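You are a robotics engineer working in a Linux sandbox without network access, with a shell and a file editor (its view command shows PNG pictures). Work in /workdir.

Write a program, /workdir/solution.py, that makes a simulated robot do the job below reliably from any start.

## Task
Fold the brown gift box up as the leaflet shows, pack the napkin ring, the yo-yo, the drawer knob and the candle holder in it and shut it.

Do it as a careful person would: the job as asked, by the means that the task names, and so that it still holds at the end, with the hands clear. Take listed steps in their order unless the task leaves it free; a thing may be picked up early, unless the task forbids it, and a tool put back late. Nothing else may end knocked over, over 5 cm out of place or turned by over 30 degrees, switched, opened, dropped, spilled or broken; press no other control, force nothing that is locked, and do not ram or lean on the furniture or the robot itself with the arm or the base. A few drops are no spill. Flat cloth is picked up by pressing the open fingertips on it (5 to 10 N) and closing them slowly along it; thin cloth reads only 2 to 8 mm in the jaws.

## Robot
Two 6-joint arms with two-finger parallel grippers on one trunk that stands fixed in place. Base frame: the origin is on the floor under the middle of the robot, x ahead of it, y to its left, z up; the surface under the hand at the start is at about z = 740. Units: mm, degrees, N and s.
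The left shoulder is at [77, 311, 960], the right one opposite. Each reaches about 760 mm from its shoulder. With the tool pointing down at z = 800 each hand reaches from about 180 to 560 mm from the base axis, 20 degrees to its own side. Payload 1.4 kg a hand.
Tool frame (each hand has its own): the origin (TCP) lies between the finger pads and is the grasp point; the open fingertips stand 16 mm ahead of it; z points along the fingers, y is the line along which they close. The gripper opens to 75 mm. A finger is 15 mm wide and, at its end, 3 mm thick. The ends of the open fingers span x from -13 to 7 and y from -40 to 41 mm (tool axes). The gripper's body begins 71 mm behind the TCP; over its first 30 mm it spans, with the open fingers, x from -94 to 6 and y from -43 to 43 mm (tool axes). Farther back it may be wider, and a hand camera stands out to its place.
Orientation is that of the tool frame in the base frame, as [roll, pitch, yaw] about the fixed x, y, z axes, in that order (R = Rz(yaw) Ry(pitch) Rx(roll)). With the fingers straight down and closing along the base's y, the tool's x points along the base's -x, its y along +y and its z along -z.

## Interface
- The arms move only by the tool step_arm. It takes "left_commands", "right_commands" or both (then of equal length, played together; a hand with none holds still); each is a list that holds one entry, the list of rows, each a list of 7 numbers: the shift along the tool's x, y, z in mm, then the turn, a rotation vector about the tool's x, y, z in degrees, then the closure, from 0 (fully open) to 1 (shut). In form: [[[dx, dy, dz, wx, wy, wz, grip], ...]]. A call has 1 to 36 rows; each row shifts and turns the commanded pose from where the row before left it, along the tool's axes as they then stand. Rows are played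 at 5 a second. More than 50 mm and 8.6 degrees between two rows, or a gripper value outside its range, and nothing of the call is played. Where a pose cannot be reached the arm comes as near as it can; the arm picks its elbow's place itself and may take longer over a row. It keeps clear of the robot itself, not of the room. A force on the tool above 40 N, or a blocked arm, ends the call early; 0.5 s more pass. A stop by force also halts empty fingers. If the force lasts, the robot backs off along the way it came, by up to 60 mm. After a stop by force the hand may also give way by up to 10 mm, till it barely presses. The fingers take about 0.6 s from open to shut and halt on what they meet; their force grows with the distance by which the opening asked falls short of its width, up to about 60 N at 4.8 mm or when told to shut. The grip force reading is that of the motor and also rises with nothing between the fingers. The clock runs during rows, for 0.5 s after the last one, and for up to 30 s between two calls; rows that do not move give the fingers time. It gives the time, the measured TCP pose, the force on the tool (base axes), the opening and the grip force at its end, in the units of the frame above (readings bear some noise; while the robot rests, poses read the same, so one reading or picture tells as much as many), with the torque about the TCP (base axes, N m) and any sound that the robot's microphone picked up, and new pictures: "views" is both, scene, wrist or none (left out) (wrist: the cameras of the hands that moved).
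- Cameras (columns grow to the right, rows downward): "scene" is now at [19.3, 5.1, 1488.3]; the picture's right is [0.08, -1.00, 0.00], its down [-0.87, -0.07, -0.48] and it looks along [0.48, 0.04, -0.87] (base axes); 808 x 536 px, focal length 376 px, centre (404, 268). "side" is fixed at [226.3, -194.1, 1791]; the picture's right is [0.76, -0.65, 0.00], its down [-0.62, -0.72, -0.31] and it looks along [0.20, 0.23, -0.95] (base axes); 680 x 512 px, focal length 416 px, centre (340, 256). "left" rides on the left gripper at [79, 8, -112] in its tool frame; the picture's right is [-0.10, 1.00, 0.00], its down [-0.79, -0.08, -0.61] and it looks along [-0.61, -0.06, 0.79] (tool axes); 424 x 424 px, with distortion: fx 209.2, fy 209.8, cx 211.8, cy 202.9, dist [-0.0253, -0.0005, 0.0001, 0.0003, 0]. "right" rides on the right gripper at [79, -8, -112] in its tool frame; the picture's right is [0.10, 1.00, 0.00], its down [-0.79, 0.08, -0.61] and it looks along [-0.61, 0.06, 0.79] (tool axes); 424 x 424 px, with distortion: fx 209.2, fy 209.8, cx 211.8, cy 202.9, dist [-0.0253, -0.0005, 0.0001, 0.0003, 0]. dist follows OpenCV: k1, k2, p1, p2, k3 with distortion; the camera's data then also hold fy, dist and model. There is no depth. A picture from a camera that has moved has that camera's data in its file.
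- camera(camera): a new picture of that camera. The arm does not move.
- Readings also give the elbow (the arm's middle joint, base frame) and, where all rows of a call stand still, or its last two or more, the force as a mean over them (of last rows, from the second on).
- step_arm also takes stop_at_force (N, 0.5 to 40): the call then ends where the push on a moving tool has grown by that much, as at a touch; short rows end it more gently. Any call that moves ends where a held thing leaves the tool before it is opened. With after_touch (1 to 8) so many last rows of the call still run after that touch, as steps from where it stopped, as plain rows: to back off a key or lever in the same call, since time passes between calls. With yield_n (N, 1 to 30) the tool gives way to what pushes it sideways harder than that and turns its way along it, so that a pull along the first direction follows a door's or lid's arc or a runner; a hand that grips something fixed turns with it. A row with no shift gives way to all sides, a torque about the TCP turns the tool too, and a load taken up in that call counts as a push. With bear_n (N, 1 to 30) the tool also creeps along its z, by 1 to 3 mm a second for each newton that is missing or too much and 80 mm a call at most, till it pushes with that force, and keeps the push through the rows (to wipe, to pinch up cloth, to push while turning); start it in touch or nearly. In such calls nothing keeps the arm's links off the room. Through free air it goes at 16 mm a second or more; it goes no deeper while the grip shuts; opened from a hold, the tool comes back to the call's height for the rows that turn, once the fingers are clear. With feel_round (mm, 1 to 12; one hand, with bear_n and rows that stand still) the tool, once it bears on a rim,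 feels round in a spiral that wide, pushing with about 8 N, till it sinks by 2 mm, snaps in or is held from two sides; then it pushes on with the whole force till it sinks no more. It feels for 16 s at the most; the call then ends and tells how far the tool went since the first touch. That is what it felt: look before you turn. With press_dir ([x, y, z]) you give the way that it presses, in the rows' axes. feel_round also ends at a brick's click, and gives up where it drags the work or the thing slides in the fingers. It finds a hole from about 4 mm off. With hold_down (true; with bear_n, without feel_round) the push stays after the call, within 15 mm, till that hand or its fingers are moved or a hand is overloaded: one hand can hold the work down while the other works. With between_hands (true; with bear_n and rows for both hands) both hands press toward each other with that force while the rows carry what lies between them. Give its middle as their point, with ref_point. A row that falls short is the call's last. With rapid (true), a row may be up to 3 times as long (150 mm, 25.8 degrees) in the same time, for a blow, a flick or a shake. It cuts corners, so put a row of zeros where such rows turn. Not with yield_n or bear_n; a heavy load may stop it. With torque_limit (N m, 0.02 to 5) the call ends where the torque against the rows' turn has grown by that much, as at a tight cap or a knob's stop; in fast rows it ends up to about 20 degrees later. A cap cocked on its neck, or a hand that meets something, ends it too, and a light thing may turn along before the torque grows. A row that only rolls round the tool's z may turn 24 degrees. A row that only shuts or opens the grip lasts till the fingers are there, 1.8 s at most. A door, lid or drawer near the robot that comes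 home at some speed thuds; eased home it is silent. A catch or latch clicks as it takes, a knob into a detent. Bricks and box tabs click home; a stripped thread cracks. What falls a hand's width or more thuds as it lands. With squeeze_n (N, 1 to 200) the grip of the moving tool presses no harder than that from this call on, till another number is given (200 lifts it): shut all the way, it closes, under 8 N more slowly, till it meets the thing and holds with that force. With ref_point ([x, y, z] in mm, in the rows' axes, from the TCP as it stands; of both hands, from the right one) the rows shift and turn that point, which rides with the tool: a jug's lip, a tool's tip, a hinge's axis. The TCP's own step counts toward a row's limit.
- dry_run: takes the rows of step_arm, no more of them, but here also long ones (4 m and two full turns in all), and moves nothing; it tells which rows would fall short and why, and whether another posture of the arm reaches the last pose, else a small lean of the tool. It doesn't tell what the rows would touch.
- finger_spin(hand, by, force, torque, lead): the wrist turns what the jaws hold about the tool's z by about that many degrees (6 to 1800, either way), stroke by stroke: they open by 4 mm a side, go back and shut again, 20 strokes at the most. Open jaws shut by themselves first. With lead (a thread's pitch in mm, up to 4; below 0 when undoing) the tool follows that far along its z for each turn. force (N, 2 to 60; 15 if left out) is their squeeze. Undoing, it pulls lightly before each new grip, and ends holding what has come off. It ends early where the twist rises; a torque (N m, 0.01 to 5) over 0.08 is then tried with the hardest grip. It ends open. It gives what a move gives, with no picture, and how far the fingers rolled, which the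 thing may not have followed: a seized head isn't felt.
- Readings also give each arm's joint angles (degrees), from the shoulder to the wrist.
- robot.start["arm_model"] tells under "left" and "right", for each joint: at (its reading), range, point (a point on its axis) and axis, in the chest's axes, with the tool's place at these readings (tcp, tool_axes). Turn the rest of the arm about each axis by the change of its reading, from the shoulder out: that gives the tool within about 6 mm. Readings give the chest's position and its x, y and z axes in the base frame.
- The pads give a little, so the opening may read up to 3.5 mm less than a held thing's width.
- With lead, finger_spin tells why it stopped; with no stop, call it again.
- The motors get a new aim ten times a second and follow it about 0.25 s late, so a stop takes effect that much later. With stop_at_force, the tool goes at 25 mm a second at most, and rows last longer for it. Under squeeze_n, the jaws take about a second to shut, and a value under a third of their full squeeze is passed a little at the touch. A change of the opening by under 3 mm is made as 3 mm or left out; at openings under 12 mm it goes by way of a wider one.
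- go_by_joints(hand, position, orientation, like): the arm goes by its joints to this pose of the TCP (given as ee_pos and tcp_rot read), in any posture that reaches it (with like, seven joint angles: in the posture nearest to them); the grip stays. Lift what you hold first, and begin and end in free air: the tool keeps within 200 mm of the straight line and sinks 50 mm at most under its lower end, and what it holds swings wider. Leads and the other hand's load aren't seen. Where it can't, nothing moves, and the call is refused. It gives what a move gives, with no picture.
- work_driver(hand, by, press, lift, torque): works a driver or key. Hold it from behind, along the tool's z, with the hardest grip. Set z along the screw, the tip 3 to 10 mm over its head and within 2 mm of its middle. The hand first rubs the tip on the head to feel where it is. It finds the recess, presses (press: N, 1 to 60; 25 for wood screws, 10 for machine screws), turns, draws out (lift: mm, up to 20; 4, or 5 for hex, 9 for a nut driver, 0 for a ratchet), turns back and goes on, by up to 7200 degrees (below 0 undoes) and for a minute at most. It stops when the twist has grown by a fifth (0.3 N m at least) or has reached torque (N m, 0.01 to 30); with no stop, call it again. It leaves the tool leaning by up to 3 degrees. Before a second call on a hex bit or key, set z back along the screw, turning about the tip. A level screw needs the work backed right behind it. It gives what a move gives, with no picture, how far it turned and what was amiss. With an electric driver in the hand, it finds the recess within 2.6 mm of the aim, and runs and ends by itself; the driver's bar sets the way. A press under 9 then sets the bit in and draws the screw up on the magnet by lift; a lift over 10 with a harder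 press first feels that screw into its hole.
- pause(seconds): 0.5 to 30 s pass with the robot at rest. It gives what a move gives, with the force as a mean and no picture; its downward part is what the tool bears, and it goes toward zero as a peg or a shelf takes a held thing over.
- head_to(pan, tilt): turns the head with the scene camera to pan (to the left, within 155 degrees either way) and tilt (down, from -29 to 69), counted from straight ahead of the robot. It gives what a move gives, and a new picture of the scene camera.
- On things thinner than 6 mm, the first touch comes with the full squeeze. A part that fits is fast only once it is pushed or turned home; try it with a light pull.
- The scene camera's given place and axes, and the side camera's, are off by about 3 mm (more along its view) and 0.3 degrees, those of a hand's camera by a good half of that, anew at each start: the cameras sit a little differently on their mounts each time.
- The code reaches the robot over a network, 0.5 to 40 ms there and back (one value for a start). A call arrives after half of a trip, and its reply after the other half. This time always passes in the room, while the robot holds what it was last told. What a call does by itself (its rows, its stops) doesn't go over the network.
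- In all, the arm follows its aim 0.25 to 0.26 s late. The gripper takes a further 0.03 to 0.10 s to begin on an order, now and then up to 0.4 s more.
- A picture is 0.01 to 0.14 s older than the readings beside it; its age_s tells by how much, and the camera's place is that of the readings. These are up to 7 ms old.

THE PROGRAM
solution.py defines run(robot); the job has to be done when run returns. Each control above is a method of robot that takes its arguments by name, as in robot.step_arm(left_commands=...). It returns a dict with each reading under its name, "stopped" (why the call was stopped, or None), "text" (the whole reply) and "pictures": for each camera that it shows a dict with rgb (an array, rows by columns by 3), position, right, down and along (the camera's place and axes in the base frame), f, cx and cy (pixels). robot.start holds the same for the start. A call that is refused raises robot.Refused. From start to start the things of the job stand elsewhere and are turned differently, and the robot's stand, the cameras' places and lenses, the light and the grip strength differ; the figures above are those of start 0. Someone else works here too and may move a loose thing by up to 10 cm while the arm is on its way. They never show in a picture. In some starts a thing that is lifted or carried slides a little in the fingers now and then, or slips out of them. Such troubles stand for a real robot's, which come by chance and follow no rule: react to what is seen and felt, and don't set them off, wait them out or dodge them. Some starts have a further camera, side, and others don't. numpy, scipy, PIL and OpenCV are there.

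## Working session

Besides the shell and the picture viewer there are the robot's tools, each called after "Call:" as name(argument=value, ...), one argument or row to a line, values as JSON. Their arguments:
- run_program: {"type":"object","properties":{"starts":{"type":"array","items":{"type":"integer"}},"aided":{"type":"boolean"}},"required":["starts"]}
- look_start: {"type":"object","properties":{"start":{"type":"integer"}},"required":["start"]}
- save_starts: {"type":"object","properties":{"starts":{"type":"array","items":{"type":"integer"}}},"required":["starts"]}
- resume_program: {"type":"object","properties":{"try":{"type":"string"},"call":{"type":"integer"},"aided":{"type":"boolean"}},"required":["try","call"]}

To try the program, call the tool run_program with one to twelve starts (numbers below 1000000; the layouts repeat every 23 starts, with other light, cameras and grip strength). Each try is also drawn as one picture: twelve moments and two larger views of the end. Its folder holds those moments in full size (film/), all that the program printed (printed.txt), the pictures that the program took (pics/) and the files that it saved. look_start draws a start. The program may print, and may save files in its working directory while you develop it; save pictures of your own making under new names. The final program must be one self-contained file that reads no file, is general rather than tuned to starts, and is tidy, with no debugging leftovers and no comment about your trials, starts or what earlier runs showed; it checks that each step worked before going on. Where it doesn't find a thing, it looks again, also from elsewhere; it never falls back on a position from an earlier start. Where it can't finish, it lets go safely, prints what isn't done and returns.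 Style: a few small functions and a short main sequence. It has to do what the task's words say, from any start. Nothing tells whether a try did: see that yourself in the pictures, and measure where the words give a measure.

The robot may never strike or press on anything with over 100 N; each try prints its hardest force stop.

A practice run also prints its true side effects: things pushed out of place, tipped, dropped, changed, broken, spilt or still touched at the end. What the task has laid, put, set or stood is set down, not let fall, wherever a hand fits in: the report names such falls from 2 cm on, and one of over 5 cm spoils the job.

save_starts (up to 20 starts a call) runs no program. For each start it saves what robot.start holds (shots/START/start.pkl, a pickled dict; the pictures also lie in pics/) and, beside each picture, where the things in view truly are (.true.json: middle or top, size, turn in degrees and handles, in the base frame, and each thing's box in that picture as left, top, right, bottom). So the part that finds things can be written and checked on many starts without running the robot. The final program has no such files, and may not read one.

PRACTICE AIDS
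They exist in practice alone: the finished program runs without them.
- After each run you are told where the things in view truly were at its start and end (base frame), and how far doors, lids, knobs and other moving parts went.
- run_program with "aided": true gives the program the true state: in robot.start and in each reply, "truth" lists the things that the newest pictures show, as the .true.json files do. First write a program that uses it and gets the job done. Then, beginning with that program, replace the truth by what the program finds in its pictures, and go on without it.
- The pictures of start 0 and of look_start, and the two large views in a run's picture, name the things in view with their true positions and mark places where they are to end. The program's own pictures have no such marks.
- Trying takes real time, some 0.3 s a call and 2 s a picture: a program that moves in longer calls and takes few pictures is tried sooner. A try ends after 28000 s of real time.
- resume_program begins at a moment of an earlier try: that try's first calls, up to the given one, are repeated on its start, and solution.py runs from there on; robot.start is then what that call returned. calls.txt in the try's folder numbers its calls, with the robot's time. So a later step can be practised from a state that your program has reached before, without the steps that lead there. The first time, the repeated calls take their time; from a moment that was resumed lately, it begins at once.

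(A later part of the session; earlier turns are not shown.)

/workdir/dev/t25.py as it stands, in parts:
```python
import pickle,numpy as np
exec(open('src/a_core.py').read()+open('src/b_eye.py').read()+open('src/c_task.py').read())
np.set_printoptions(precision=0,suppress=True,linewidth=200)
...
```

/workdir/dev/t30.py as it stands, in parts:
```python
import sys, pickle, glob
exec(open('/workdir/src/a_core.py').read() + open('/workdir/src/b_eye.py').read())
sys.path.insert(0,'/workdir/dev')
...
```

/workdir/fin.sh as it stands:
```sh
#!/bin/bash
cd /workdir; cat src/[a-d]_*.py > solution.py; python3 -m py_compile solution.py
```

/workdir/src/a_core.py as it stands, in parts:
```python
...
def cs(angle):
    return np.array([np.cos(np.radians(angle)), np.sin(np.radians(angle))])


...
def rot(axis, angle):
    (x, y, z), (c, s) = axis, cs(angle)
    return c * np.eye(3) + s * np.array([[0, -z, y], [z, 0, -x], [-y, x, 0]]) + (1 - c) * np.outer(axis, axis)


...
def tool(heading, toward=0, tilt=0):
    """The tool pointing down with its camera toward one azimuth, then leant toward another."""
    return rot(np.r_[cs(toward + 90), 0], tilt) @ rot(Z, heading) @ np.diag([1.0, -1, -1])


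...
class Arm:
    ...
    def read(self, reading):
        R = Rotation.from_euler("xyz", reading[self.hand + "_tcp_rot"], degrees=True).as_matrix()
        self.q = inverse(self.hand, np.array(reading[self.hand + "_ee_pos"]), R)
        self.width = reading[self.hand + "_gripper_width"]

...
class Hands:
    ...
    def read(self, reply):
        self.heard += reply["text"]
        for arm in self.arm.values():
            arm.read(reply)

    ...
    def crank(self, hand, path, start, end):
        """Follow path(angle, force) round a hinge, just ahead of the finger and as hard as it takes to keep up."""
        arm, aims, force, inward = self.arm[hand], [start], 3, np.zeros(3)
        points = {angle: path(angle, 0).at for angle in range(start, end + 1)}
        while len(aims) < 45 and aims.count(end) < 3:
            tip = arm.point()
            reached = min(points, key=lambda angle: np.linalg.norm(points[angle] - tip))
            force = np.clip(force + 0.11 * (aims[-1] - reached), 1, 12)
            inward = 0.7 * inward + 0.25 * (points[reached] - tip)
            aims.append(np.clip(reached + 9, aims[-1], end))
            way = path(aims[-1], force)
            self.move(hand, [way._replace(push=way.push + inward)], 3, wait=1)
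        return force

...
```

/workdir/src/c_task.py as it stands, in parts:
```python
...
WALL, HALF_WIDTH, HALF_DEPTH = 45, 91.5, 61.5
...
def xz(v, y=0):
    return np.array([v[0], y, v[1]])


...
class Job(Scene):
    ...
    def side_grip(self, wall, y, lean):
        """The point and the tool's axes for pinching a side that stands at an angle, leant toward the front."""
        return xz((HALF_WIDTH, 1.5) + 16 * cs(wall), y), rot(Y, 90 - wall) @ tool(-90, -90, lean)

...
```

Call:
resume_program(
  try="120_start7",
  call=383,
  aided=true,
)

```text
start 7: the program ran to its end; ended at 981 s after 163 calls; force stops 0; side effects: none; picture: runs/123_start7/film.png
truly, at the start (base frame, mm): brown gift box middle [462.0, -139.0, 741.0], turned -79.0 degrees; napkin ring middle [344.0, 166.0, 754.0], turned 171.0 degrees; brown gift box inside top [463.0, -139.0, 743.0], turned -79.0 degrees; yo-yo middle [488.0, 110.0, 754.0], turned -29.0 degrees; drawer knob middle [591.0, -323.0, 753.0], turned 5.0 degrees; candle holder middle [499.0, -349.0, 753.0], turned -103.0 degrees; brown gift box inner wall middle [329.0, -166.0, 741.0], turned to 0.0 degrees (shut 90.0, open 0.0); brown gift box right front ear middle [399.0, -268.0, 741.0], turned to -0.0 degrees (shut 90.0, open 0.0); brown gift box left front ear middle [354.0, -45.0, 741.0], turned to -0.0 degrees (shut 90.0, open 0.0); brown gift box wall top middle [354.0, -161.0, 741.0], turned to -0.0 degrees (shut 90.0, open 0.0); brown gift box front wall middle [379.0, -156.0, 741.0], turned to -0.0 degrees (shut 90.0, open 0.0); brown gift box left side middle [439.0, -28.0, 741.0], turned to 0.0 degrees (shut 90.0, open 0.0); brown gift box right side middle [484.0, -251.0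, 741.0], turned to 0.0 degrees (shut 90.0, open 0.0); brown gift box left back ear middle [521.0, -11.0, 741.0], turned to 0.0 degrees (shut 90.0, open 0.0); brown gift box right back ear middle [566.0, -235.0, 741.0], turned to 0.0 degrees (shut 90.0, open 0.0); brown gift box back wall middle [544.0, -123.0, 741.0], turned to -0.0 degrees (shut 90.0, open 0.0)
truly, at the end (base frame, mm): brown gift box middle [347.0, -1.0, 741.0], turned -179.0 degrees; napkin ring middle [349.0, 279.0, 754.0], turned 171.0 degrees; brown gift box inside top [347.0, -3.0, 743.0], turned -179.0 degrees; yo-yo middle [430.0, 282.0, 754.0], turned -29.0 degrees; drawer knob middle [358.0, -441.0, 753.0], turned -19.0 degrees; candle holder middle [439.0, -439.0, 753.0], turned -102.0 degrees; brown gift box lid flap middle [351.0, -219.0, 804.0], turned to 59.6 degrees (shut 90.0, open 0.0); brown gift box right lid wing middle [267.0, -160.0, 787.0], turned to 103.5 degrees (shut 90.0, open 0.0); brown gift box lid middle [350.0, -160.0, 770.0], turned to 0.0 degrees (shut 90.0, open 0.0); brown gift box left lid wing middle [433.0, -157.0, 787.0], turned to 103.4 degrees (shut 90.0, open 0.0); brown gift box back wall middle [348.0, -85.0, 748.0], turned to 16.6 degrees (shut 90.0, open 0.0); brown gift box wall top middle [346.0, 57.0, 787.0], turned to 88.2 degrees (shut 90.0, open 0.0); brown gift box right back ear middle [281.0, -63.0, 764.0], turned to 85.2 degrees (shut 90.0, open 0.0); brown gift box front wall middle [345.0, 61.0, 764.0], turned to 89.3 degrees (shut 90.0, open 0.0); brown gift box right front ear middle [282.0, 56.0, 764.0], turned to 89.6 degrees (shut 90.0, open 0.0); brown gift box inner wall middle [346.0, 53.0, 765.0], turned to 90.9 degrees (shut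 90.0, open 0.0)
truly, parts that move: brown gift box inner wall turns from 90 (shut) to 0 (open) degrees: 0 at the start, 0 to 107.9 on the way, 90.9 at the end; brown gift box right front ear turns from 90 (shut) to 0 (open) degrees: -0 at the start, -14.4 to 160.9 on the way, 89.6 at the end; brown gift box left front ear turns from 90 (shut) to 0 (open) degrees: -0 at the start, -20.2 to 162.8 on the way, 89.6 at the end; brown gift box wall top turns from 90 (shut) to 0 (open) degrees: -0 at the start, -0 to 97.2 on the way, 88.2 at the end; brown gift box front wall turns from 90 (shut) to 0 (open) degrees: -0 at the start, -0 to 90.5 on the way, 89.3 at the end; brown gift box left side turns from 90 (shut) to 0 (open) degrees: 0 at the start, -0.1 to 143.7 on the way, 89.3 at the end; brown gift box right side turns from 90 (shut) to 0 (open) degrees: 0 at the start, -0.1 to 141.5 on the way, 89.1 at the end; brown gift box left back ear turns from 90 (shut) to 0 (open) degrees: 0 at the start, -20.2 to 165.7 on the way, 86.7 at the end
```

```bash
cd /workdir && cat runs/122*/log.txt runs/123*/log.txt | cut -c1-420
```

```text
819.7
0s c406 fold_wing left
   hover error r [-2. -2. -4.]
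   crank 27-2:3 27-2:4 27-2:5 33-2:5 41-1:5 50+1:5 52+1:6 56+2:7 66+1:7 79-0:6 85+0:7 99+1:6 121+2:5 136-0:4 147-3:4 157-4:4 169-4:3 175-2:4 175-1:5 174-1:6 173-0:7 172+0:8 170+1:10 169+1:11 167+2:12 167+2:12 166+2:12 165+3:12 166+2:12 166+2:12 165+3:12 165+3:12 166+2:12 166+2:12 166+2:12 166+3:12 166+3:12 166+3:12 165+3:12 165+3:12 165+3:12 165+3:12 165+3:12 165+3:12
   #0 [311. -61. 273.] (-1.0 -0.7 0.7) LW=97/104 [DK CH NR Y]
902s c466 fold_wing right
   hover error r [-4. -2. -3.]
   hover error l [-1. -2. -5.]
   crank 27-7:3 29-5:4 31-4:5 33-4:5 41-2:5 45-1:6 57+1:6 61+1:6 67-0:7 72-0:7 92-1:6 108-0:5 114-2:5 116-3:6 118-3:7 123-4:7 126-4:8 129-4:9 136-4:9 159-5:7 173-4:7 175-4:8 175-4:8 173-4:10 173-4:11 172-3:12 171-3:12 171-3:12 170-3:12 171-3:12 170-3:12 170-3:12 170-3:12 170-3:12 170-3:12 170-3:12 170-3:12 170-3:12 170-3:12 170-3:12 170-3:12 170-3:12 170-3:12 170-3:12
   #1 [309. -60. 273.] (-1.5 -0.4 0.5) RW=103/104 [DK CH NR Y]
985s c526 carry
   #2 [341.  -6. 180.] (-1.8 1.1 0.4) [DK CH NR Y]
1015s c538 fold_lid_flap
   crank 27-5:3 27-4:4 29-3:5 31-2:6 36-2:6 44-1:6 56-0:6 61-0:6 66-1:7 78-1:6 91-1:6 94-1:6 94-1:6
   #3 [341.  -7. 181.] (-2.2 0.3 0.3) F=54/51 [DK CH NR Y]
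734.0
0s c383 fold_wing left
   hover error l [ 1. -5. -3.]
   crank 27-3:3 28-2:4 29-2:5 34-1:5 40-0:6 50+2:5 57+2:6 59+2:6 62+1:7 70+1:7 81+0:7 90+0:7 102+0:7 114-4:6 115-4:7 116-4:8 119-4:9 122-4:9 124-5:10 130-5:10 139-5:10 156-5:10 173-4:9 174-4:10 174-4:11 173-3:12 171-3:12 170-3:12 170-3:12 170-3:12 170-3:12 170-3:12 170-2:12 170-2:12 169-2:12 169-2:12 169-2:12 169-2:12 169-2:12 169-2:12 169-2:12 169-2:12 169-2:12 169-2:12
   #0 [311. -65. 273.] (5.8 -0.0 -0.1) LW=90 [CH NR Y DK]
816s c443 fold_wing right
   crank 27-5:3 27-5:4 27-3:5 30-2:6 33-1:6 39+0:7 50+2:6 60+3:6 77+2:5 96+2:4 98-3:5 97-4:6 100-4:7 115-3:6 116-3:7 118-3:8 120-3:9 131-3:8 139-3:9 158-4:8 173-4:7 175-4:8 175-4:9 174-4:10 172-4:11 171-4:12 171-4:12 171-4:12 171-4:12 170-4:12 170-4:12 170-4:12 170-4:12 170-4:12 170-4:12 170-4:12 170-4:12 170-4:12 170-4:12 170-4:12 170-4:12 170-4:12 170-4:12 170-4:12
   #1 [309. -64. 273.] (5.9 -0.4 -0.3) RW=104/104 [CH NR Y DK]
898s c503 carry
   #2 [342.  -3. 181.] (4.6 0.4 0.6) [CH NR Y DK]
928s c515 fold_lid_flap
   crank 27-4:3 27-3:4 27-3:5 29-3:6 33-2:6 41-2:6 50-1:6 55-1:7 58-1:8 62-1:8 69-2:8 77-3:8 94+5:8 94+9:8 94+6:8
   #3 [342.  -5. 182.] (4.3 -0.2 0.4) F=67/60 [CH NR Y DK]
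```

```bash
cd /workdir && python3 - <<'EOF'
p='src/a_core.py'; s=open(p).read()
s=s.replace("while len(aims) < 45 and aims.count(end) < 3:","while len(aims) < 45 and aims.count(end) < 3 and aims.count(aims[-1]) < 12:")
open(p,'w').write(s)
p='src/c_task.py'; s=open(p).read()
s=s.replace("return xz((HALF_WIDTH, 1.5) + 16 * cs(wall), y), rot(Y, 90 - wall) @ tool(-90, -90, lean)","return xz((HALF_WIDTH, 1.5) + max(16, 14 + abs(lean) / 7) * cs(wall), y), rot(Y, 90 - wall) @ tool(-90, -90, lean)")
open(p,'w').write(s)
EOF
./fin.sh; python3 -m pyflakes solution.py 2>&1 | head; wc solution.py; awk 'length>130' solution.py; grep -n -i "trial\|start [0-9]\|debug\|truth\|open(" solution.py; cp solution.py dev/final_v1.py
```

```text
python3.13: No module named pyflakes
 1236  7838 62728 solution.py
            look = np.r_[np.percentile(red - yellow, 85), np.percentile(yellow, 15), np.percentile(self.light[part][r < 17], (10, 90))]
        out, against = (self.box.side(hand).way((x, -30, 33), tool(-90, -50, 35), 0, -push * X) for x, push in ((122, 0), (93, 2)))
```

Call:
run_program(
  starts=[100,101,102,103,104,105,106,107,108,109],
)

```text
start 100: the program ran to its end; ended at 1119 s after 636 calls; force stops 0; side effects: none; picture: runs/124_start100/film.png
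truly, at the start (base frame, mm): brown gift box middle [331.0, 11.0, 741.0], turned -94.0 degrees; napkin ring middle [407.0, 230.0, 754.0], turned -12.0 degrees; brown gift box inside top [333.0, 11.0, 743.0], turned -94.0 degrees; yo-yo middle [282.0, 300.0, 754.0], turned 101.0 degrees; drawer knob middle [238.0, -162.0, 753.0], turned 57.0 degrees; candle holder middle [342.0, -235.0, 753.0], turned 2.0 degrees; brown gift box right front ear middle [237.0, -97.0, 741.0], turned to -0.0 degrees (shut 90.0, open 0.0); brown gift box left front ear middle [252.0, 131.0, 741.0], turned to -0.0 degrees (shut 90.0, open 0.0); brown gift box right side middle [324.0, -103.0, 741.0], turned to 0.0 degrees (shut 90.0, open 0.0); brown gift box left side middle [338.0, 125.0, 741.0], turned to 0.0 degrees (shut 90.0, open 0.0); brown gift box front wall middle [247.0, 17.0, 741.0], turned to -0.0 degrees (shut 90.0, open 0.0); brown gift box wall top middle [221.0, 18.0, 741.0], turned to -0.0 degrees (shut 90.0, open 0.0); brown gift box inner wall middle [196.0, 20.0, 741.0], turned to 0.0 degrees (shut 90.0, open 0.0); brown gift box left back ear middle [422.0, 120.0, 741.0], turned to 0.0 degrees (shut 90.0, open 0.0); brown gift box right back ear middle [407.0, -108.0, 741.0], turned to 0.0 degrees (shut 90.0, open 0.0); brown gift box back wall middle [415.0, 6.0, 741.0], turned to -0.0 degrees (shut 90.0, open 0.0)
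truly, at the end (base frame, mm): brown gift box middle [345.0, 7.0, 741.0], turned -180.0 degrees; napkin ring middle [330.0, 25.0, 757.0], turned -65.0 degrees; brown gift box inside top [345.0, 5.0, 743.0], turned -180.0 degrees; yo-yo middle [295.0, -20.0, 757.0], turned 177.0 degrees; drawer knob middle [187.0, -154.0, 753.0], turned 54.0 degrees; candle holder middle [440.0, -437.0, 753.0], turned 3.0 degrees; brown gift box lid flap middle [346.0, -213.0, 796.0], turned to 60.8 degrees (shut 90.0, open 0.0); brown gift box right lid wing middle [263.0, -153.0, 782.0], turned to 102.2 degrees (shut 90.0, open 0.0); brown gift box lid middle [346.0, -154.0, 766.0], turned to -0.8 degrees (shut 90.0, open 0.0); brown gift box left lid wing middle [429.0, -152.0, 782.0], turned to 103.3 degrees (shut 90.0, open 0.0); box leaflet middle [653.0, 390.0, 873.0], turned -82.0 degrees; brown gift box back wall middle [345.0, -77.0, 747.0], turned to 14.2 degrees (shut 90.0, open 0.0); brown gift box wall top middle [344.0, 65.0, 787.0], turned to 88.0 degrees (shut 90.0, open 0.0); brown gift box front wall middle [344.0, 69.0, 764.0], turned to 89.3 degrees (shut 90.0, open 0.0); brown gift box right front ear middle [281.0, 65.0, 764.0], turned to 89.6 degrees (shut 90.0, open 0.0); brown gift box right back ear middle [279.0, -53.0, 764.0], turned to 87.0 degrees (shut 90.0, open 0.0)
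truly, parts that move: brown gift box right front ear turns from 90 (shut) to 0 (open) degrees: -0 at the start, -12.5 to 160.1 on the way, 89.6 at the end; brown gift box left front ear turns from 90 (shut) to 0 (open) degrees: -0 at the start, -22.1 to 162 on the way, 89.6 at the end; brown gift box right side turns from 90 (shut) to 0 (open) degrees: 0 at the start, -0.1 to 140.5 on the way, 89.1 at the end; brown gift box left side turns from 90 (shut) to 0 (open) degrees: 0 at the start, -0.1 to 144.2 on the way, 89.7 at the end; brown gift box front wall turns from 90 (shut) to 0 (open) degrees: -0 at the start, -0 to 89.9 on the way, 89.3 at the end; brown gift box wall top turns from 90 (shut) to 0 (open) degrees: -0 at the start, -0 to 97.8 on the way, 88 at the end; brown gift box inner wall turns from 90 (shut) to 0 (open) degrees: 0 at the start, 0 to 108.8 on the way, 91.1 at the end; brown gift box left back ear turns from 90 (shut) to 0 (open) degrees: 0 at the start, -22.1 to 167.6 on the way, 88.1 at the end
Trouble: a thing is no longer where it was
Trouble: an arm was stopped
Trouble: an arm was stopped
Trouble: an arm was stopped
Trouble: an arm was stopped
Trouble: an arm was stopped
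Trouble: an arm was stopped
Stopped: the drawer knob could not be packed. Not done: packing the things, shutting the lid.

start 101: the program ran to its end; ended at 1170 s after 625 calls; force stops 0; side effects: none; picture: runs/124_start101/film.png
truly, at the start (base frame, mm): brown gift box middle [408.0, -135.0, 741.0], turned -64.0 degrees; napkin ring middle [454.0, 169.0, 754.0], turned 12.0 degrees; brown gift box inside top [409.0, -134.0, 743.0], turned -64.0 degrees; yo-yo middle [358.0, 172.0, 754.0], turned 93.0 degrees; drawer knob middle [327.0, -356.0, 753.0], turned -112.0 degrees; candle holder middle [425.0, -428.0, 753.0], turned -164.0 degrees; brown gift box left front ear middle [280.0, -70.0, 741.0], turned to -0.0 degrees (shut 90.0, open 0.0); brown gift box left side middle [358.0, -32.0, 741.0], turned to 0.0 degrees (shut 90.0, open 0.0); brown gift box inner wall middle [286.0, -194.0, 741.0], turned to 0.0 degrees (shut 90.0, open 0.0); brown gift box wall top middle [309.0, -183.0, 741.0], turned to -0.0 degrees (shut 90.0, open 0.0); brown gift box right front ear middle [379.0, -276.0, 741.0], turned to -0.0 degrees (shut 90.0, open 0.0); brown gift box front wall middle [332.0, -172.0, 741.0], turned to -0.0 degrees (shut 90.0, open 0.0); brown gift box left back ear middle [433.0, 4.0, 741.0], turned to 0.0 degrees (shut 90.0, open 0.0); brown gift box right side middle [457.0, -238.0, 741.0], turned to 0.0 degrees (shut 90.0, open 0.0); brown gift box back wall middle [484.0, -98.0, 741.0], turned to -0.0 degrees (shut 90.0, open 0.0); brown gift box left lid wing middle [512.0, 30.0, 741.0], turned to 0.0 degrees (shut 90.0, open 0.0)
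truly, at the end (base frame, mm): brown gift box middle [345.0, -16.0, 741.0], turned -179.0 degrees; napkin ring middle [333.0, -1.0, 757.0], turned -43.0 degrees; brown gift box inside top [345.0, -17.0, 743.0], turned -179.0 degrees; yo-yo middle [293.0, -30.0, 757.0], turned 140.0 degrees; drawer knob middle [386.0, 7.0, 756.0], turned -174.0 degrees; candle holder middle [367.0, -40.0, 756.0], turned 142.0 degrees; brown gift box back wall middle [346.0, -78.0, 764.0], turned to 87.4 degrees (shut 90.0, open 0.0); brown gift box wall top middle [344.0, 43.0, 787.0], turned to 85.2 degrees (shut 90.0, open 0.0); brown gift box left back ear middle [412.0, -73.0, 764.0], turned to 89.4 degrees (shut 90.0, open 0.0); brown gift box front wall middle [344.0, 46.0, 764.0], turned to 89.4 degrees (shut 90.0, open 0.0); brown gift box inner wall middle [344.0, 39.0, 765.0], turned to 93.8 degrees (shut 90.0, open 0.0); brown gift box lid flap middle [344.0, 35.0, 763.0], turned to 84.2 degrees (shut 90.0, open 0.0); brown gift box left front ear middle [407.0, 44.0, 764.0], turned to 89.6 degrees (shut 90.0, open 0.0); box leaflet middle [711.0, 282.0, 873.0], turned -74.0 degrees; brown gift box lid middle [345.0, -23.0, 784.0], turned to 95.4 degrees (shut 90.0, open 0.0); brown gift box right lid wing middle [261.0, -22.0, 767.0], turned to 101.3 degrees (shut 90.0, open 0.0)
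truly, parts that move: brown gift box left front ear turns from 90 (shut) to 0 (open) degrees: -0 at the start, -20.1 to 162.8 on the way, 89.6 at the end; brown gift box left side turns from 90 (shut) to 0 (open) degrees: 0 at the start, -0.1 to 143.7 on the way, 88.9 at the end; brown gift box inner wall turns from 90 (shut) to 0 (open) degrees: 0 at the start, 0 to 110.3 on the way, 93.8 at the end; brown gift box wall top turns from 90 (shut) to 0 (open) degrees: -0 at the start, -0 to 85.3 on the way, 85.2 at the end; brown gift box right front ear turns from 90 (shut) to 0 (open) degrees: -0 at the start, -12 to 162.3 on the way, 89.6 at the end; brown gift box front wall turns from 90 (shut) to 0 (open) degrees: -0 at the start, -0 to 90.6 on the way, 89.4 at the end; brown gift box left back ear turns from 90 (shut) to 0 (open) degrees: 0 at the start, -20.1 to 167.1 on the way, 89.4 at the end; brown gift box right side turns from 90 (shut) to 0 (open) degrees: 0 at the start, -0.1 to 140.3 on the way, 89.7 at the end
The box is folded, packed and shut.

start 102: the program ran to its end; ended at 1170 s after 624 calls; force stops 0; side effects: none; picture: runs/124_start102/film.png
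truly, at the start (base frame, mm): brown gift box middle [418.0, 91.0, 741.0], turned -111.0 degrees; napkin ring middle [473.0, 356.0, 754.0], turned -132.0 degrees; brown gift box inside top [420.0, 90.0, 743.0], turned -111.0 degrees; yo-yo middle [306.0, 279.0, 754.0], turned -171.0 degrees; drawer knob middle [349.0, -119.0, 753.0], turned -106.0 degrees; candle holder middle [442.0, -123.0, 753.0], turned -132.0 degrees; brown gift box left front ear middle [379.0, 229.0, 741.0], turned to -0.0 degrees (shut 90.0, open 0.0); brown gift box right side middle [376.0, -15.0, 741.0], turned to 0.0 degrees (shut 90.0, open 0.0); brown gift box right front ear middle [296.0, 17.0, 741.0], turned to -0.0 degrees (shut 90.0, open 0.0); brown gift box inner wall middle [292.0, 140.0, 741.0], turned to 0.0 degrees (shut 90.0, open 0.0); brown gift box wall top middle [315.0, 131.0, 741.0], turned to -0.0 degrees (shut 90.0, open 0.0); brown gift box right back ear middle [454.0, -46.0, 741.0], turned to 0.0 degrees (shut 90.0, open 0.0); brown gift box front wall middle [340.0, 122.0, 741.0], turned to -0.0 degrees (shut 90.0, open 0.0); brown gift box left side middle [460.0, 197.0, 741.0], turned to 0.0 degrees (shut 90.0, open 0.0); brown gift box right lid wing middle [535.0, -66.0, 741.0], turned to 0.0 degrees (shut 90.0, open 0.0); brown gift box back wall middle [496.0, 60.0, 741.0], turned to -0.0 degrees (shut 90.0, open 0.0)
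truly, at the end (base frame, mm): brown gift box middle [344.0, 8.0, 741.0], turned -178.0 degrees; brown gift box inside top [344.0, 6.0, 743.0], turned -178.0 degrees; yo-yo middle [292.0, -5.0, 757.0], turned -126.0 degrees; drawer knob middle [385.0, 32.0, 756.0], turned -165.0 degrees; candle holder middle [367.0, -13.0, 756.0], turned -179.0 degrees; box leaflet middle [666.0, 426.0, 873.0], turned -79.0 degrees; brown gift box wall top middle [342.0, 67.0, 787.0], turned to 90.6 degrees (shut 90.0, open 0.0); brown gift box front wall middle [342.0, 70.0, 764.0], turned to 89.3 degrees (shut 90.0, open 0.0); brown gift box right front ear middle [279.0, 65.0, 764.0], turned to 89.6 degrees (shut 90.0, open 0.0); brown gift box inner wall middle [342.0, 63.0, 764.0], turned to 88.7 degrees (shut 90.0, open 0.0); brown gift box lid flap middle [342.0, 58.0, 765.0], turned to 85.2 degrees (shut 90.0, open 0.0); brown gift box back wall middle [345.0, -55.0, 764.0], turned to 87.4 degrees (shut 90.0, open 0.0); brown gift box right back ear middle [279.0, -52.0, 764.0], turned to 89.4 degrees (shut 90.0, open 0.0); brown gift box left front ear middle [405.0, 68.0, 764.0], turned to 89.6 degrees (shut 90.0, open 0.0); brown gift box left back ear middle [412.0, -48.0, 764.0], turned to 89.4 degrees (shut 90.0, open 0.0); brown gift box lid middle [344.0, 1.0, 785.0], turned to 94.2 degrees (shut 90.0, open 0.0)
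truly, parts that move: brown gift box left front ear turns from 90 (shut) to 0 (open) degrees: -0 at the start, -14.8 to 164.2 on the way, 89.6 at the end; brown gift box right side turns from 90 (shut) to 0 (open) degrees: 0 at the start, -0.1 to 141.3 on the way, 89.4 at the end; brown gift box right front ear turns from 90 (shut) to 0 (open) degrees: -0 at the start, -14.2 to 161 on the way, 89.6 at the end; brown gift box inner wall turns from 90 (shut) to 0 (open) degrees: 0 at the start, 0 to 108 on the way, 88.7 at the end; brown gift box wall top turns from 90 (shut) to 0 (open) degrees: -0 at the start, -0 to 97.7 on the way, 90.6 at the end; brown gift box right back ear turns from 90 (shut) to 0 (open) degrees: 0 at the start, -14.2 to 164.5 on the way, 89.4 at the end; brown gift box front wall turns from 90 (shut) to 0 (open) degrees: -0 at the start, -0 to 90.5 on the way, 89.3 at the end; brown gift box left side turns from 90 (shut) to 0 (open) degrees: 0 at the start, -0.1 to 141.6 on the way, 89.4 at the end
The box is folded, packed and shut.

start 103: the program ran to its end; ended at 1321 s after 718 calls; force stops 0; side effects: none; picture: runs/124_start103/film.png
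truly, at the start (base frame, mm): brown gift box middle [311.0, -63.0, 741.0], turned -62.0 degrees; napkin ring middle [501.0, 224.0, 754.0], turned 48.0 degrees; brown gift box inside top [312.0, -62.0, 743.0], turned -62.0 degrees; yo-yo middle [214.0, 181.0, 754.0], turned 46.0 degrees; drawer knob middle [299.0, -266.0, 753.0], turned 71.0 degrees; candle holder middle [237.0, -376.0, 753.0], turned 147.0 degrees; brown gift box left back ear middle [330.0, 77.0, 741.0], turned to 0.0 degrees (shut 90.0, open 0.0); brown gift box right side middle [365.0, -164.0, 741.0], turned to 0.0 degrees (shut 90.0, open 0.0); brown gift box left side middle [257.0, 38.0, 741.0], turned to 0.0 degrees (shut 90.0, open 0.0); brown gift box right front ear middle [288.0, -204.0, 741.0], turned to -0.0 degrees (shut 90.0, open 0.0); brown gift box left lid wing middle [408.0, 107.0, 741.0], turned to 0.0 degrees (shut 90.0, open 0.0); brown gift box back wall middle [385.0, -23.0, 741.0], turned to -0.0 degrees (shut 90.0, open 0.0); brown gift box right back ear middle [438.0, -124.0, 741.0], turned to 0.0 degrees (shut 90.0, open 0.0); brown gift box lid middle [455.0, 14.0, 741.0], turned to -0.0 degrees (shut 90.0, open 0.0); brown gift box left front ear middle [180.0, -4.0, 741.0], turned to -0.0 degrees (shut 90.0, open 0.0); brown gift box front wall middle [236.0, -103.0, 741.0], turned to -0.0 degrees (shut 90.0, open 0.0)
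truly, at the end (base frame, mm): brown gift box middle [343.0, 0.0, 741.0], turned -179.0 degrees; napkin ring middle [329.0, 21.0, 757.0], turned -8.0 degrees; brown gift box inside top [343.0, -2.0, 743.0], turned -179.0 degrees; yo-yo middle [291.0, -11.0, 757.0], turned 91.0 degrees; drawer knob middle [383.0, 22.0, 756.0], turned 11.0 degrees; box leaflet middle [675.0, 330.0, 873.0], turned -82.0 degrees; brown gift box wall top middle [342.0, 58.0, 787.0], turned to 87.6 degrees (shut 90.0, open 0.0); brown gift box back wall middle [345.0, -63.0, 764.0], turned to 87.2 degrees (shut 90.0, open 0.0); brown gift box front wall middle [342.0, 61.0, 764.0], turned to 89.3 degrees (shut 90.0, open 0.0); brown gift box right back ear middle [278.0, -60.0, 764.0], turned to 89.3 degrees (shut 90.0, open 0.0); brown gift box right front ear middle [279.0, 57.0, 764.0], turned to 89.6 degrees (shut 90.0, open 0.0); brown gift box inner wall middle [342.0, 54.0, 765.0], turned to 91.5 degrees (shut 90.0, open 0.0); brown gift box lid flap middle [342.0, 50.0, 768.0], turned to 86.5 degrees (shut 90.0, open 0.0); brown gift box left front ear middle [405.0, 59.0, 764.0], turned to 89.6 degrees (shut 90.0, open 0.0); brown gift box left back ear middle [411.0, -57.0, 764.0], turned to 89.3 degrees (shut 90.0, open 0.0); brown gift box lid middle [344.0, -7.0, 786.0], turned to 93.0 degrees (shut 90.0, open 0.0)
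truly, parts that move: brown gift box left back ear turns from 90 (shut) to 0 (open) degrees: 0 at the start, -11.9 to 171.3 on the way, 89.3 at the end; brown gift box right side turns from 90 (shut) to 0 (open) degrees: 0 at the start, -0.1 to 137.5 on the way, 89.2 at the end; brown gift box left side turns from 90 (shut) to 0 (open) degrees: 0 at the start, -0.1 to 140.3 on the way, 89.2 at the end; brown gift box right front ear turns from 90 (shut) to 0 (open) degrees: -0 at the start, -6.3 to 157.2 on the way, 89.6 at the end; brown gift box left lid wing turns from 90 (shut) to 0 (open) degrees: 0 at the start, 0 to 172 on the way, 102.4 at the end; brown gift box back wall turns from 90 (shut) to 0 (open) degrees: -0 at the start, -0.3 to 90.6 on the way, 87.2 at the end; brown gift box right back ear turns from 90 (shut) to 0 (open) degrees: 0 at the start, -6.2 to 168.6 on the way, 89.3 at the end; brown gift box lid turns from 90 (shut) to 0 (open) degrees: -0 at the start, -0.7 to 93 on the way, 93 at the end
Trouble: an arm was stopped
The box is folded, packed and shut.

start 104: the program ran to its end; ended at 1181 s after 637 calls; force stops 0; side effects: none; picture: runs/124_start104/film.png
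truly, at the start (base frame, mm): brown gift box middle [280.0, 52.0, 741.0], turned -119.0 degrees; napkin ring middle [295.0, 262.0, 754.0], turned -172.0 degrees; brown gift box inside top [281.0, 51.0, 743.0], turned -119.0 degrees; yo-yo middle [206.0, 269.0, 754.0], turned 16.0 degrees; drawer knob middle [192.0, -165.0, 753.0], turned -90.0 degrees; candle holder middle [376.0, -268.0, 753.0], turned 165.0 degrees; brown gift box left front ear middle [259.0, 193.0, 741.0], turned to -0.0 degrees (shut 90.0, open 0.0); brown gift box left side middle [335.0, 151.0, 741.0], turned to 0.0 degrees (shut 90.0, open 0.0); brown gift box right back ear middle [298.0, -89.0, 741.0], turned to 0.0 degrees (shut 90.0, open 0.0); brown gift box right side middle [225.0, -48.0, 741.0], turned to 0.0 degrees (shut 90.0, open 0.0); brown gift box front wall middle [206.0, 92.0, 741.0], turned to -0.0 degrees (shut 90.0, open 0.0); brown gift box wall top middle [184.0, 105.0, 741.0], turned to -0.0 degrees (shut 90.0, open 0.0); brown gift box left back ear middle [408.0, 111.0, 741.0], turned to 0.0 degrees (shut 90.0, open 0.0); brown gift box inner wall middle [161.0, 117.0, 741.0], turned to -0.0 degrees (shut 90.0, open 0.0); brown gift box right lid wing middle [375.0, -120.0, 741.0], turned to 0.0 degrees (shut 90.0, open 0.0); brown gift box back wall middle [354.0, 11.0, 741.0], turned to -0.0 degrees (shut 90.0, open 0.0)
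truly, at the end (base frame, mm): brown gift box middle [340.0, -1.0, 741.0], turned -180.0 degrees; napkin ring middle [328.0, 17.0, 757.0], turned 135.0 degrees; brown gift box inside top [340.0, -3.0, 743.0], turned -180.0 degrees; yo-yo middle [294.0, -15.0, 757.0], turned 60.0 degrees; drawer knob middle [383.0, 21.0, 756.0], turned -152.0 degrees; candle holder middle [363.0, -23.0, 756.0], turned 119.0 degrees; brown gift box back wall middle [341.0, -64.0, 764.0], turned to 87.3 degrees (shut 90.0, open 0.0); brown gift box wall top middle [340.0, 57.0, 787.0], turned to 88.9 degrees (shut 90.0, open 0.0); brown gift box right back ear middle [274.0, -60.0, 764.0], turned to 89.3 degrees (shut 90.0, open 0.0); brown gift box front wall middle [340.0, 61.0, 764.0], turned to 89.3 degrees (shut 90.0, open 0.0); brown gift box right front ear middle [277.0, 57.0, 764.0], turned to 89.6 degrees (shut 90.0, open 0.0); brown gift box left back ear middle [407.0, -59.0, 764.0], turned to 89.3 degrees (shut 90.0, open 0.0); brown gift box inner wall middle [340.0, 53.0, 765.0], turned to 90.2 degrees (shut 90.0, open 0.0); brown gift box lid flap middle [340.0, 49.0, 767.0], turned to 86.1 degrees (shut 90.0, open 0.0); brown gift box left front ear middle [403.0, 58.0, 764.0], turned to 89.6 degrees (shut 90.0, open 0.0); box leaflet middle [719.0, 371.0, 873.0], turned -79.0 degrees
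truly, parts that move: brown gift box left front ear turns from 90 (shut) to 0 (open) degrees: -0 at the start, -18.8 to 161.3 on the way, 89.6 at the end; brown gift box left side turns from 90 (shut) to 0 (open) degrees: 0 at the start, -0.1 to 143.1 on the way, 89.1 at the end; brown gift box right back ear turns from 90 (shut) to 0 (open) degrees: 0 at the start, -13 to 159.1 on the way, 89.3 at the end; brown gift box right side turns from 90 (shut) to 0 (open) degrees: 0 at the start, -0.1 to 140.7 on the way, 89.3 at the end; brown gift box front wall turns from 90 (shut) to 0 (open) degrees: -0 at the start, -0 to 90.5 on the way, 89.3 at the end; brown gift box wall top turns from 90 (shut) to 0 (open) degrees: -0 at the start, -0.1 to 93.9 on the way, 88.9 at the end; brown gift box left back ear turns from 90 (shut) to 0 (open) degrees: 0 at the start, -18.8 to 167 on the way, 89.3 at the end; brown gift box inner wall turns from 90 (shut) to 0 (open) degrees: -0 at the start, -0 to 108.5 on the way, 90.2 at the end
The box is folded, packed and shut.

start 105: the program ran to its end; ended at 1365 s after 722 calls; force stops 0; side effects: none; picture: runs/124_start105/film.png
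truly, at the start (base frame, mm): brown gift box middle [426.0, -241.0, 741.0], turned 86.0 degrees; napkin ring middle [550.0, -31.0, 754.0], turned 88.0 degrees; brown gift box inside top [425.0, -241.0, 743.0], turned 86.0 degrees; yo-yo middle [536.0, 98.0, 754.0], turned 177.0 degrees; drawer knob middle [673.0, -316.0, 753.0], turned 163.0 degrees; candle holder middle [380.0, -447.0, 753.0], turned -84.0 degrees; brown gift box back wall middle [342.0, -235.0, 741.0], turned to -0.0 degrees (shut 90.0, open 0.0); brown gift box left back ear middle [334.0, -348.0, 741.0], turned to 0.0 degrees (shut 90.0, open 0.0); brown gift box lid middle [264.0, -229.0, 741.0], turned to -0.0 degrees (shut 90.0, open 0.0); brown gift box left lid wing middle [253.0, -332.0, 741.0], turned to 0.0 degrees (shut 90.0, open 0.0); brown gift box left side middle [418.0, -355.0, 741.0], turned to 0.0 degrees (shut 90.0, open 0.0); brown gift box right back ear middle [352.0, -121.0, 741.0], turned to 0.0 degrees (shut 90.0, open 0.0); brown gift box lid flap middle [189.0, -223.0, 741.0], turned to -0.0 degrees (shut 90.0, open 0.0); brown gift box right lid wing middle [269.0, -125.0, 741.0], turned to 0.0 degrees (shut 90.0, open 0.0); brown gift box front wall middle [510.0, -247.0, 741.0], turned to -0.0 degrees (shut 90.0, open 0.0); brown gift box right side middle [435.0, -127.0, 741.0], turned to 0.0 degrees (shut 90.0, open 0.0)
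truly, at the end (base frame, mm): brown gift box middle [343.0, -5.0, 741.0], turned -180.0 degrees; napkin ring middle [326.0, 15.0, 757.0], turned 66.0 degrees; brown gift box inside top [343.0, -7.0, 743.0], turned -180.0 degrees; yo-yo middle [293.0, -19.0, 757.0], turned -117.0 degrees; drawer knob middle [382.0, 13.0, 756.0], turned 83.0 degrees; candle holder middle [364.0, -32.0, 756.0], turned -128.0 degrees; brown gift box wall top middle [342.0, 53.0, 787.0], turned to 84.6 degrees (shut 90.0, open 0.0); brown gift box front wall middle [342.0, 57.0, 764.0], turned to 89.4 degrees (shut 90.0, open 0.0); brown gift box right front ear middle [279.0, 53.0, 764.0], turned to 89.6 degrees (shut 90.0, open 0.0); brown gift box back wall middle [343.0, -68.0, 764.0], turned to 87.2 degrees (shut 90.0, open 0.0); brown gift box inner wall middle [342.0, 49.0, 765.0], turned to 94.5 degrees (shut 90.0, open 0.0); brown gift box right back ear middle [277.0, -64.0, 764.0], turned to 89.3 degrees (shut 90.0, open 0.0); brown gift box lid flap middle [342.0, 45.0, 769.0], turned to 87.1 degrees (shut 90.0, open 0.0); brown gift box left front ear middle [406.0, 54.0, 764.0], turned to 89.6 degrees (shut 90.0, open 0.0); brown gift box left back ear middle [410.0, -63.0, 764.0], turned to 89.3 degrees (shut 90.0, open 0.0)
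truly, parts that move: brown gift box back wall turns from 90 (shut) to 0 (open) degrees: -0 at the start, -0.2 to 90.6 on the way, 87.2 at the end; brown gift box left back ear turns from 90 (shut) to 0 (open) degrees: 0 at the start, -16.7 to 168 on the way, 89.3 at the end; brown gift box lid turns from 90 (shut) to 0 (open) degrees: -0 at the start, -1 to 92.3 on the way, 92.3 at the end; brown gift box left lid wing turns from 90 (shut) to 0 (open) degrees: 0 at the start, 0 to 172 on the way, 102.4 at the end; brown gift box left side turns from 90 (shut) to 0 (open) degrees: 0 at the start, -0.1 to 142.3 on the way, 89.1 at the end; brown gift box right back ear turns from 90 (shut) to 0 (open) degrees: 0 at the start, -6 to 168.4 on the way, 89.3 at the end; brown gift box lid flap turns from 90 (shut) to 0 (open) degrees: -0 at the start, -0 to 104.4 on the way, 87.1 at the end; brown gift box right lid wing turns from 90 (shut) to 0 (open) degrees: 0 at the start, 0 to 172 on the way, 102.2 at the end
The box is folded, packed and shut.

start 106: the program ran to its end; ended at 1189 s after 647 calls; force stops 0; side effects: none; picture: runs/124_start106/film.png
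truly, at the start (base frame, mm): brown gift box middle [387.0, -31.0, 741.0], turned -119.0 degrees; napkin ring middle [293.0, -229.0, 754.0], turned -51.0 degrees; brown gift box inside top [389.0, -32.0, 743.0], turned -119.0 degrees; yo-yo middle [253.0, 168.0, 754.0], turned -18.0 degrees; drawer knob middle [326.0, -345.0, 753.0], turned 6.0 degrees; candle holder middle [450.0, -303.0, 753.0], turned 127.0 degrees; brown gift box inner wall middle [269.0, 35.0, 741.0], turned to 0.0 degrees (shut 90.0, open 0.0); brown gift box wall top middle [291.0, 23.0, 741.0], turned to -0.0 degrees (shut 90.0, open 0.0); brown gift box front wall middle [314.0, 10.0, 741.0], turned to -0.0 degrees (shut 90.0, open 0.0); brown gift box right side middle [332.0, -130.0, 741.0], turned to 0.0 degrees (shut 90.0, open 0.0); brown gift box left front ear middle [367.0, 111.0, 741.0], turned to -0.0 degrees (shut 90.0, open 0.0); brown gift box right back ear middle [405.0, -171.0, 741.0], turned to 0.0 degrees (shut 90.0, open 0.0); brown gift box right front ear middle [256.0, -88.0, 741.0], turned to -0.0 degrees (shut 90.0, open 0.0); brown gift box left side middle [443.0, 69.0, 741.0], turned to 0.0 degrees (shut 90.0, open 0.0); brown gift box right lid wing middle [482.0, -202.0, 741.0], turned to 0.0 degrees (shut 90.0, open 0.0); brown gift box back wall middle [461.0, -72.0, 741.0], turned to -0.0 degrees (shut 90.0, open 0.0)
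truly, at the end (base frame, mm): brown gift box middle [334.0, -13.0, 741.0], turned -178.0 degrees; brown gift box inside top [334.0, -15.0, 743.0], turned -178.0 degrees; yo-yo middle [285.0, -23.0, 757.0], turned 25.0 degrees; drawer knob middle [381.0, 12.0, 756.0], turned -76.0 degrees; candle holder middle [356.0, -37.0, 756.0], turned 78.0 degrees; brown gift box back wall middle [336.0, -76.0, 764.0], turned to 87.5 degrees (shut 90.0, open 0.0); brown gift box left back ear middle [402.0, -69.0, 764.0], turned to 89.5 degrees (shut 90.0, open 0.0); brown gift box wall top middle [331.0, 45.0, 787.0], turned to 88.0 degrees (shut 90.0, open 0.0); brown gift box front wall middle [331.0, 49.0, 764.0], turned to 89.3 degrees (shut 90.0, open 0.0); brown gift box inner wall middle [331.0, 41.0, 765.0], turned to 91.0 degrees (shut 90.0, open 0.0); brown gift box right front ear middle [268.0, 42.0, 764.0], turned to 89.6 degrees (shut 90.0, open 0.0); brown gift box lid flap middle [331.0, 37.0, 762.0], turned to 83.7 degrees (shut 90.0, open 0.0); brown gift box lid middle [334.0, -20.0, 783.0], turned to 95.9 degrees (shut 90.0, open 0.0); brown gift box right lid wing middle [250.0, -22.0, 767.0], turned to 99.2 degrees (shut 90.0, open 0.0); brown gift box right side middle [242.0, -17.0, 764.0], turned to 89.8 degrees (shut 90.0, open 0.0); box leaflet middle [721.0, 294.0, 873.0], turned -74.0 degrees
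truly, parts that move: brown gift box inner wall turns from 90 (shut) to 0 (open) degrees: 0 at the start, 0 to 107.9 on the way, 91 at the end; brown gift box wall top turns from 90 (shut) to 0 (open) degrees: -0 at the start, -0 to 97.5 on the way, 88 at the end; brown gift box front wall turns from 90 (shut) to 0 (open) degrees: -0 at the start, -0 to 90 on the way, 89.3 at the end; brown gift box right side turns from 90 (shut) to 0 (open) degrees: 0 at the start, -0.1 to 139.1 on the way, 89.8 at the end; brown gift box left front ear turns from 90 (shut) to 0 (open) degrees: -0 at the start, -11.9 to 164.4 on the way, 89.6 at the end; brown gift box right back ear turns from 90 (shut) to 0 (open) degrees: 0 at the start, -9.5 to 165.9 on the way, 89.5 at the end; brown gift box right front ear turns from 90 (shut) to 0 (open) degrees: -0 at the start, -9.5 to 160.9 on the way, 89.6 at the end; brown gift box left side turns from 90 (shut) to 0 (open) degrees: 0 at the start, -0.1 to 140.3 on the way, 89.5 at the end
The box is folded, packed and shut.

start 107: the program ran to its end; ended at 1197 s after 660 calls; force stops 1, the hardest at 40 N; side effects: none; picture: runs/124_start107/film.png
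truly, at the start (base frame, mm): brown gift box middle [348.0, -73.0, 741.0], turned -58.0 degrees; napkin ring middle [460.0, 213.0, 754.0], turned 16.0 degrees; brown gift box inside top [349.0, -72.0, 743.0], turned -58.0 degrees; yo-yo middle [300.0, 140.0, 754.0], turned -84.0 degrees; drawer knob middle [253.0, -382.0, 753.0], turned -121.0 degrees; candle holder middle [321.0, -287.0, 753.0], turned -94.0 degrees; brown gift box right front ear middle [335.0, -215.0, 741.0], turned to -0.0 degrees (shut 90.0, open 0.0); brown gift box left back ear middle [358.0, 68.0, 741.0], turned to 0.0 degrees (shut 90.0, open 0.0); brown gift box left side middle [287.0, 24.0, 741.0], turned to 0.0 degrees (shut 90.0, open 0.0); brown gift box right side middle [408.0, -169.0, 741.0], turned to 0.0 degrees (shut 90.0, open 0.0); brown gift box left lid wing middle [434.0, 103.0, 741.0], turned to 0.0 degrees (shut 90.0, open 0.0); brown gift box wall top middle [254.0, -131.0, 741.0], turned to -0.0 degrees (shut 90.0, open 0.0); brown gift box front wall middle [276.0, -117.0, 741.0], turned to -0.0 degrees (shut 90.0, open 0.0); brown gift box inner wall middle [233.0, -144.0, 741.0], turned to -0.0 degrees (shut 90.0, open 0.0); brown gift box back wall middle [419.0, -28.0, 741.0], turned to -0.0 degrees (shut 90.0, open 0.0); brown gift box left front ear middle [214.0, -22.0, 741.0], turned to -0.0 degrees (shut 90.0, open 0.0)
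truly, at the end (base frame, mm): brown gift box middle [339.0, -12.0, 741.0], turned -178.0 degrees; brown gift box inside top [339.0, -14.0, 743.0], turned -178.0 degrees; yo-yo middle [288.0, -28.0, 757.0], turned -39.0 degrees; drawer knob middle [381.0, 7.0, 756.0], turned 177.0 degrees; candle holder middle [361.0, -34.0, 756.0], turned -142.0 degrees; box leaflet middle [674.0, 338.0, 873.0], turned -81.0 degrees; brown gift box back wall middle [341.0, -75.0, 764.0], turned to 87.3 degrees (shut 90.0, open 0.0); brown gift box right back ear middle [275.0, -72.0, 764.0], turned to 89.4 degrees (shut 90.0, open 0.0); brown gift box wall top middle [337.0, 47.0, 787.0], turned to 83.5 degrees (shut 90.0, open 0.0); brown gift box front wall middle [337.0, 50.0, 764.0], turned to 89.4 degrees (shut 90.0, open 0.0); brown gift box left back ear middle [407.0, -68.0, 764.0], turned to 89.4 degrees (shut 90.0, open 0.0); brown gift box right front ear middle [274.0, 45.0, 764.0], turned to 89.6 degrees (shut 90.0, open 0.0); brown gift box inner wall middle [338.0, 43.0, 765.0], turned to 95.5 degrees (shut 90.0, open 0.0); brown gift box lid flap middle [338.0, 38.0, 767.0], turned to 86.3 degrees (shut 90.0, open 0.0); brown gift box left front ear middle [401.0, 48.0, 764.0], turned to 89.6 degrees (shut 90.0, open 0.0); brown gift box lid middle [339.0, -19.0, 786.0], turned to 93.2 degrees (shut 90.0, open 0.0)
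truly, parts that move: brown gift box right front ear turns from 90 (shut) to 0 (open) degrees: -0 at the start, -17.5 to 162.3 on the way, 89.6 at the end; brown gift box left back ear turns from 90 (shut) to 0 (open) degrees: 0 at the start, -16.5 to 165.8 on the way, 89.4 at the end; brown gift box left side turns from 90 (shut) to 0 (open) degrees: 0 at the start, -0.1 to 142.2 on the way, 88.9 at the end; brown gift box right side turns from 90 (shut) to 0 (open) degrees: 0 at the start, -0.1 to 142.5 on the way, 89.2 at the end; brown gift box left lid wing turns from 90 (shut) to 0 (open) degrees: 0 at the start, 0 to 172 on the way, 101.9 at the end; brown gift box wall top turns from 90 (shut) to 0 (open) degrees: -0 at the start, -0 to 83.5 on the way, 83.5 at the end; brown gift box front wall turns from 90 (shut) to 0 (open) degrees: -0 at the start, -0 to 90.5 on the way, 89.4 at the end; brown gift box inner wall turns from 90 (shut) to 0 (open) degrees: -0 at the start, -0 to 109.6 on the way, 95.5 at the end
Trouble: an arm was stopped
The box is folded, packed and shut.

start 108: the program ran to its end; ended at 1181 s after 631 calls; force stops 0; side effects: none; picture: runs/124_start108/film.png
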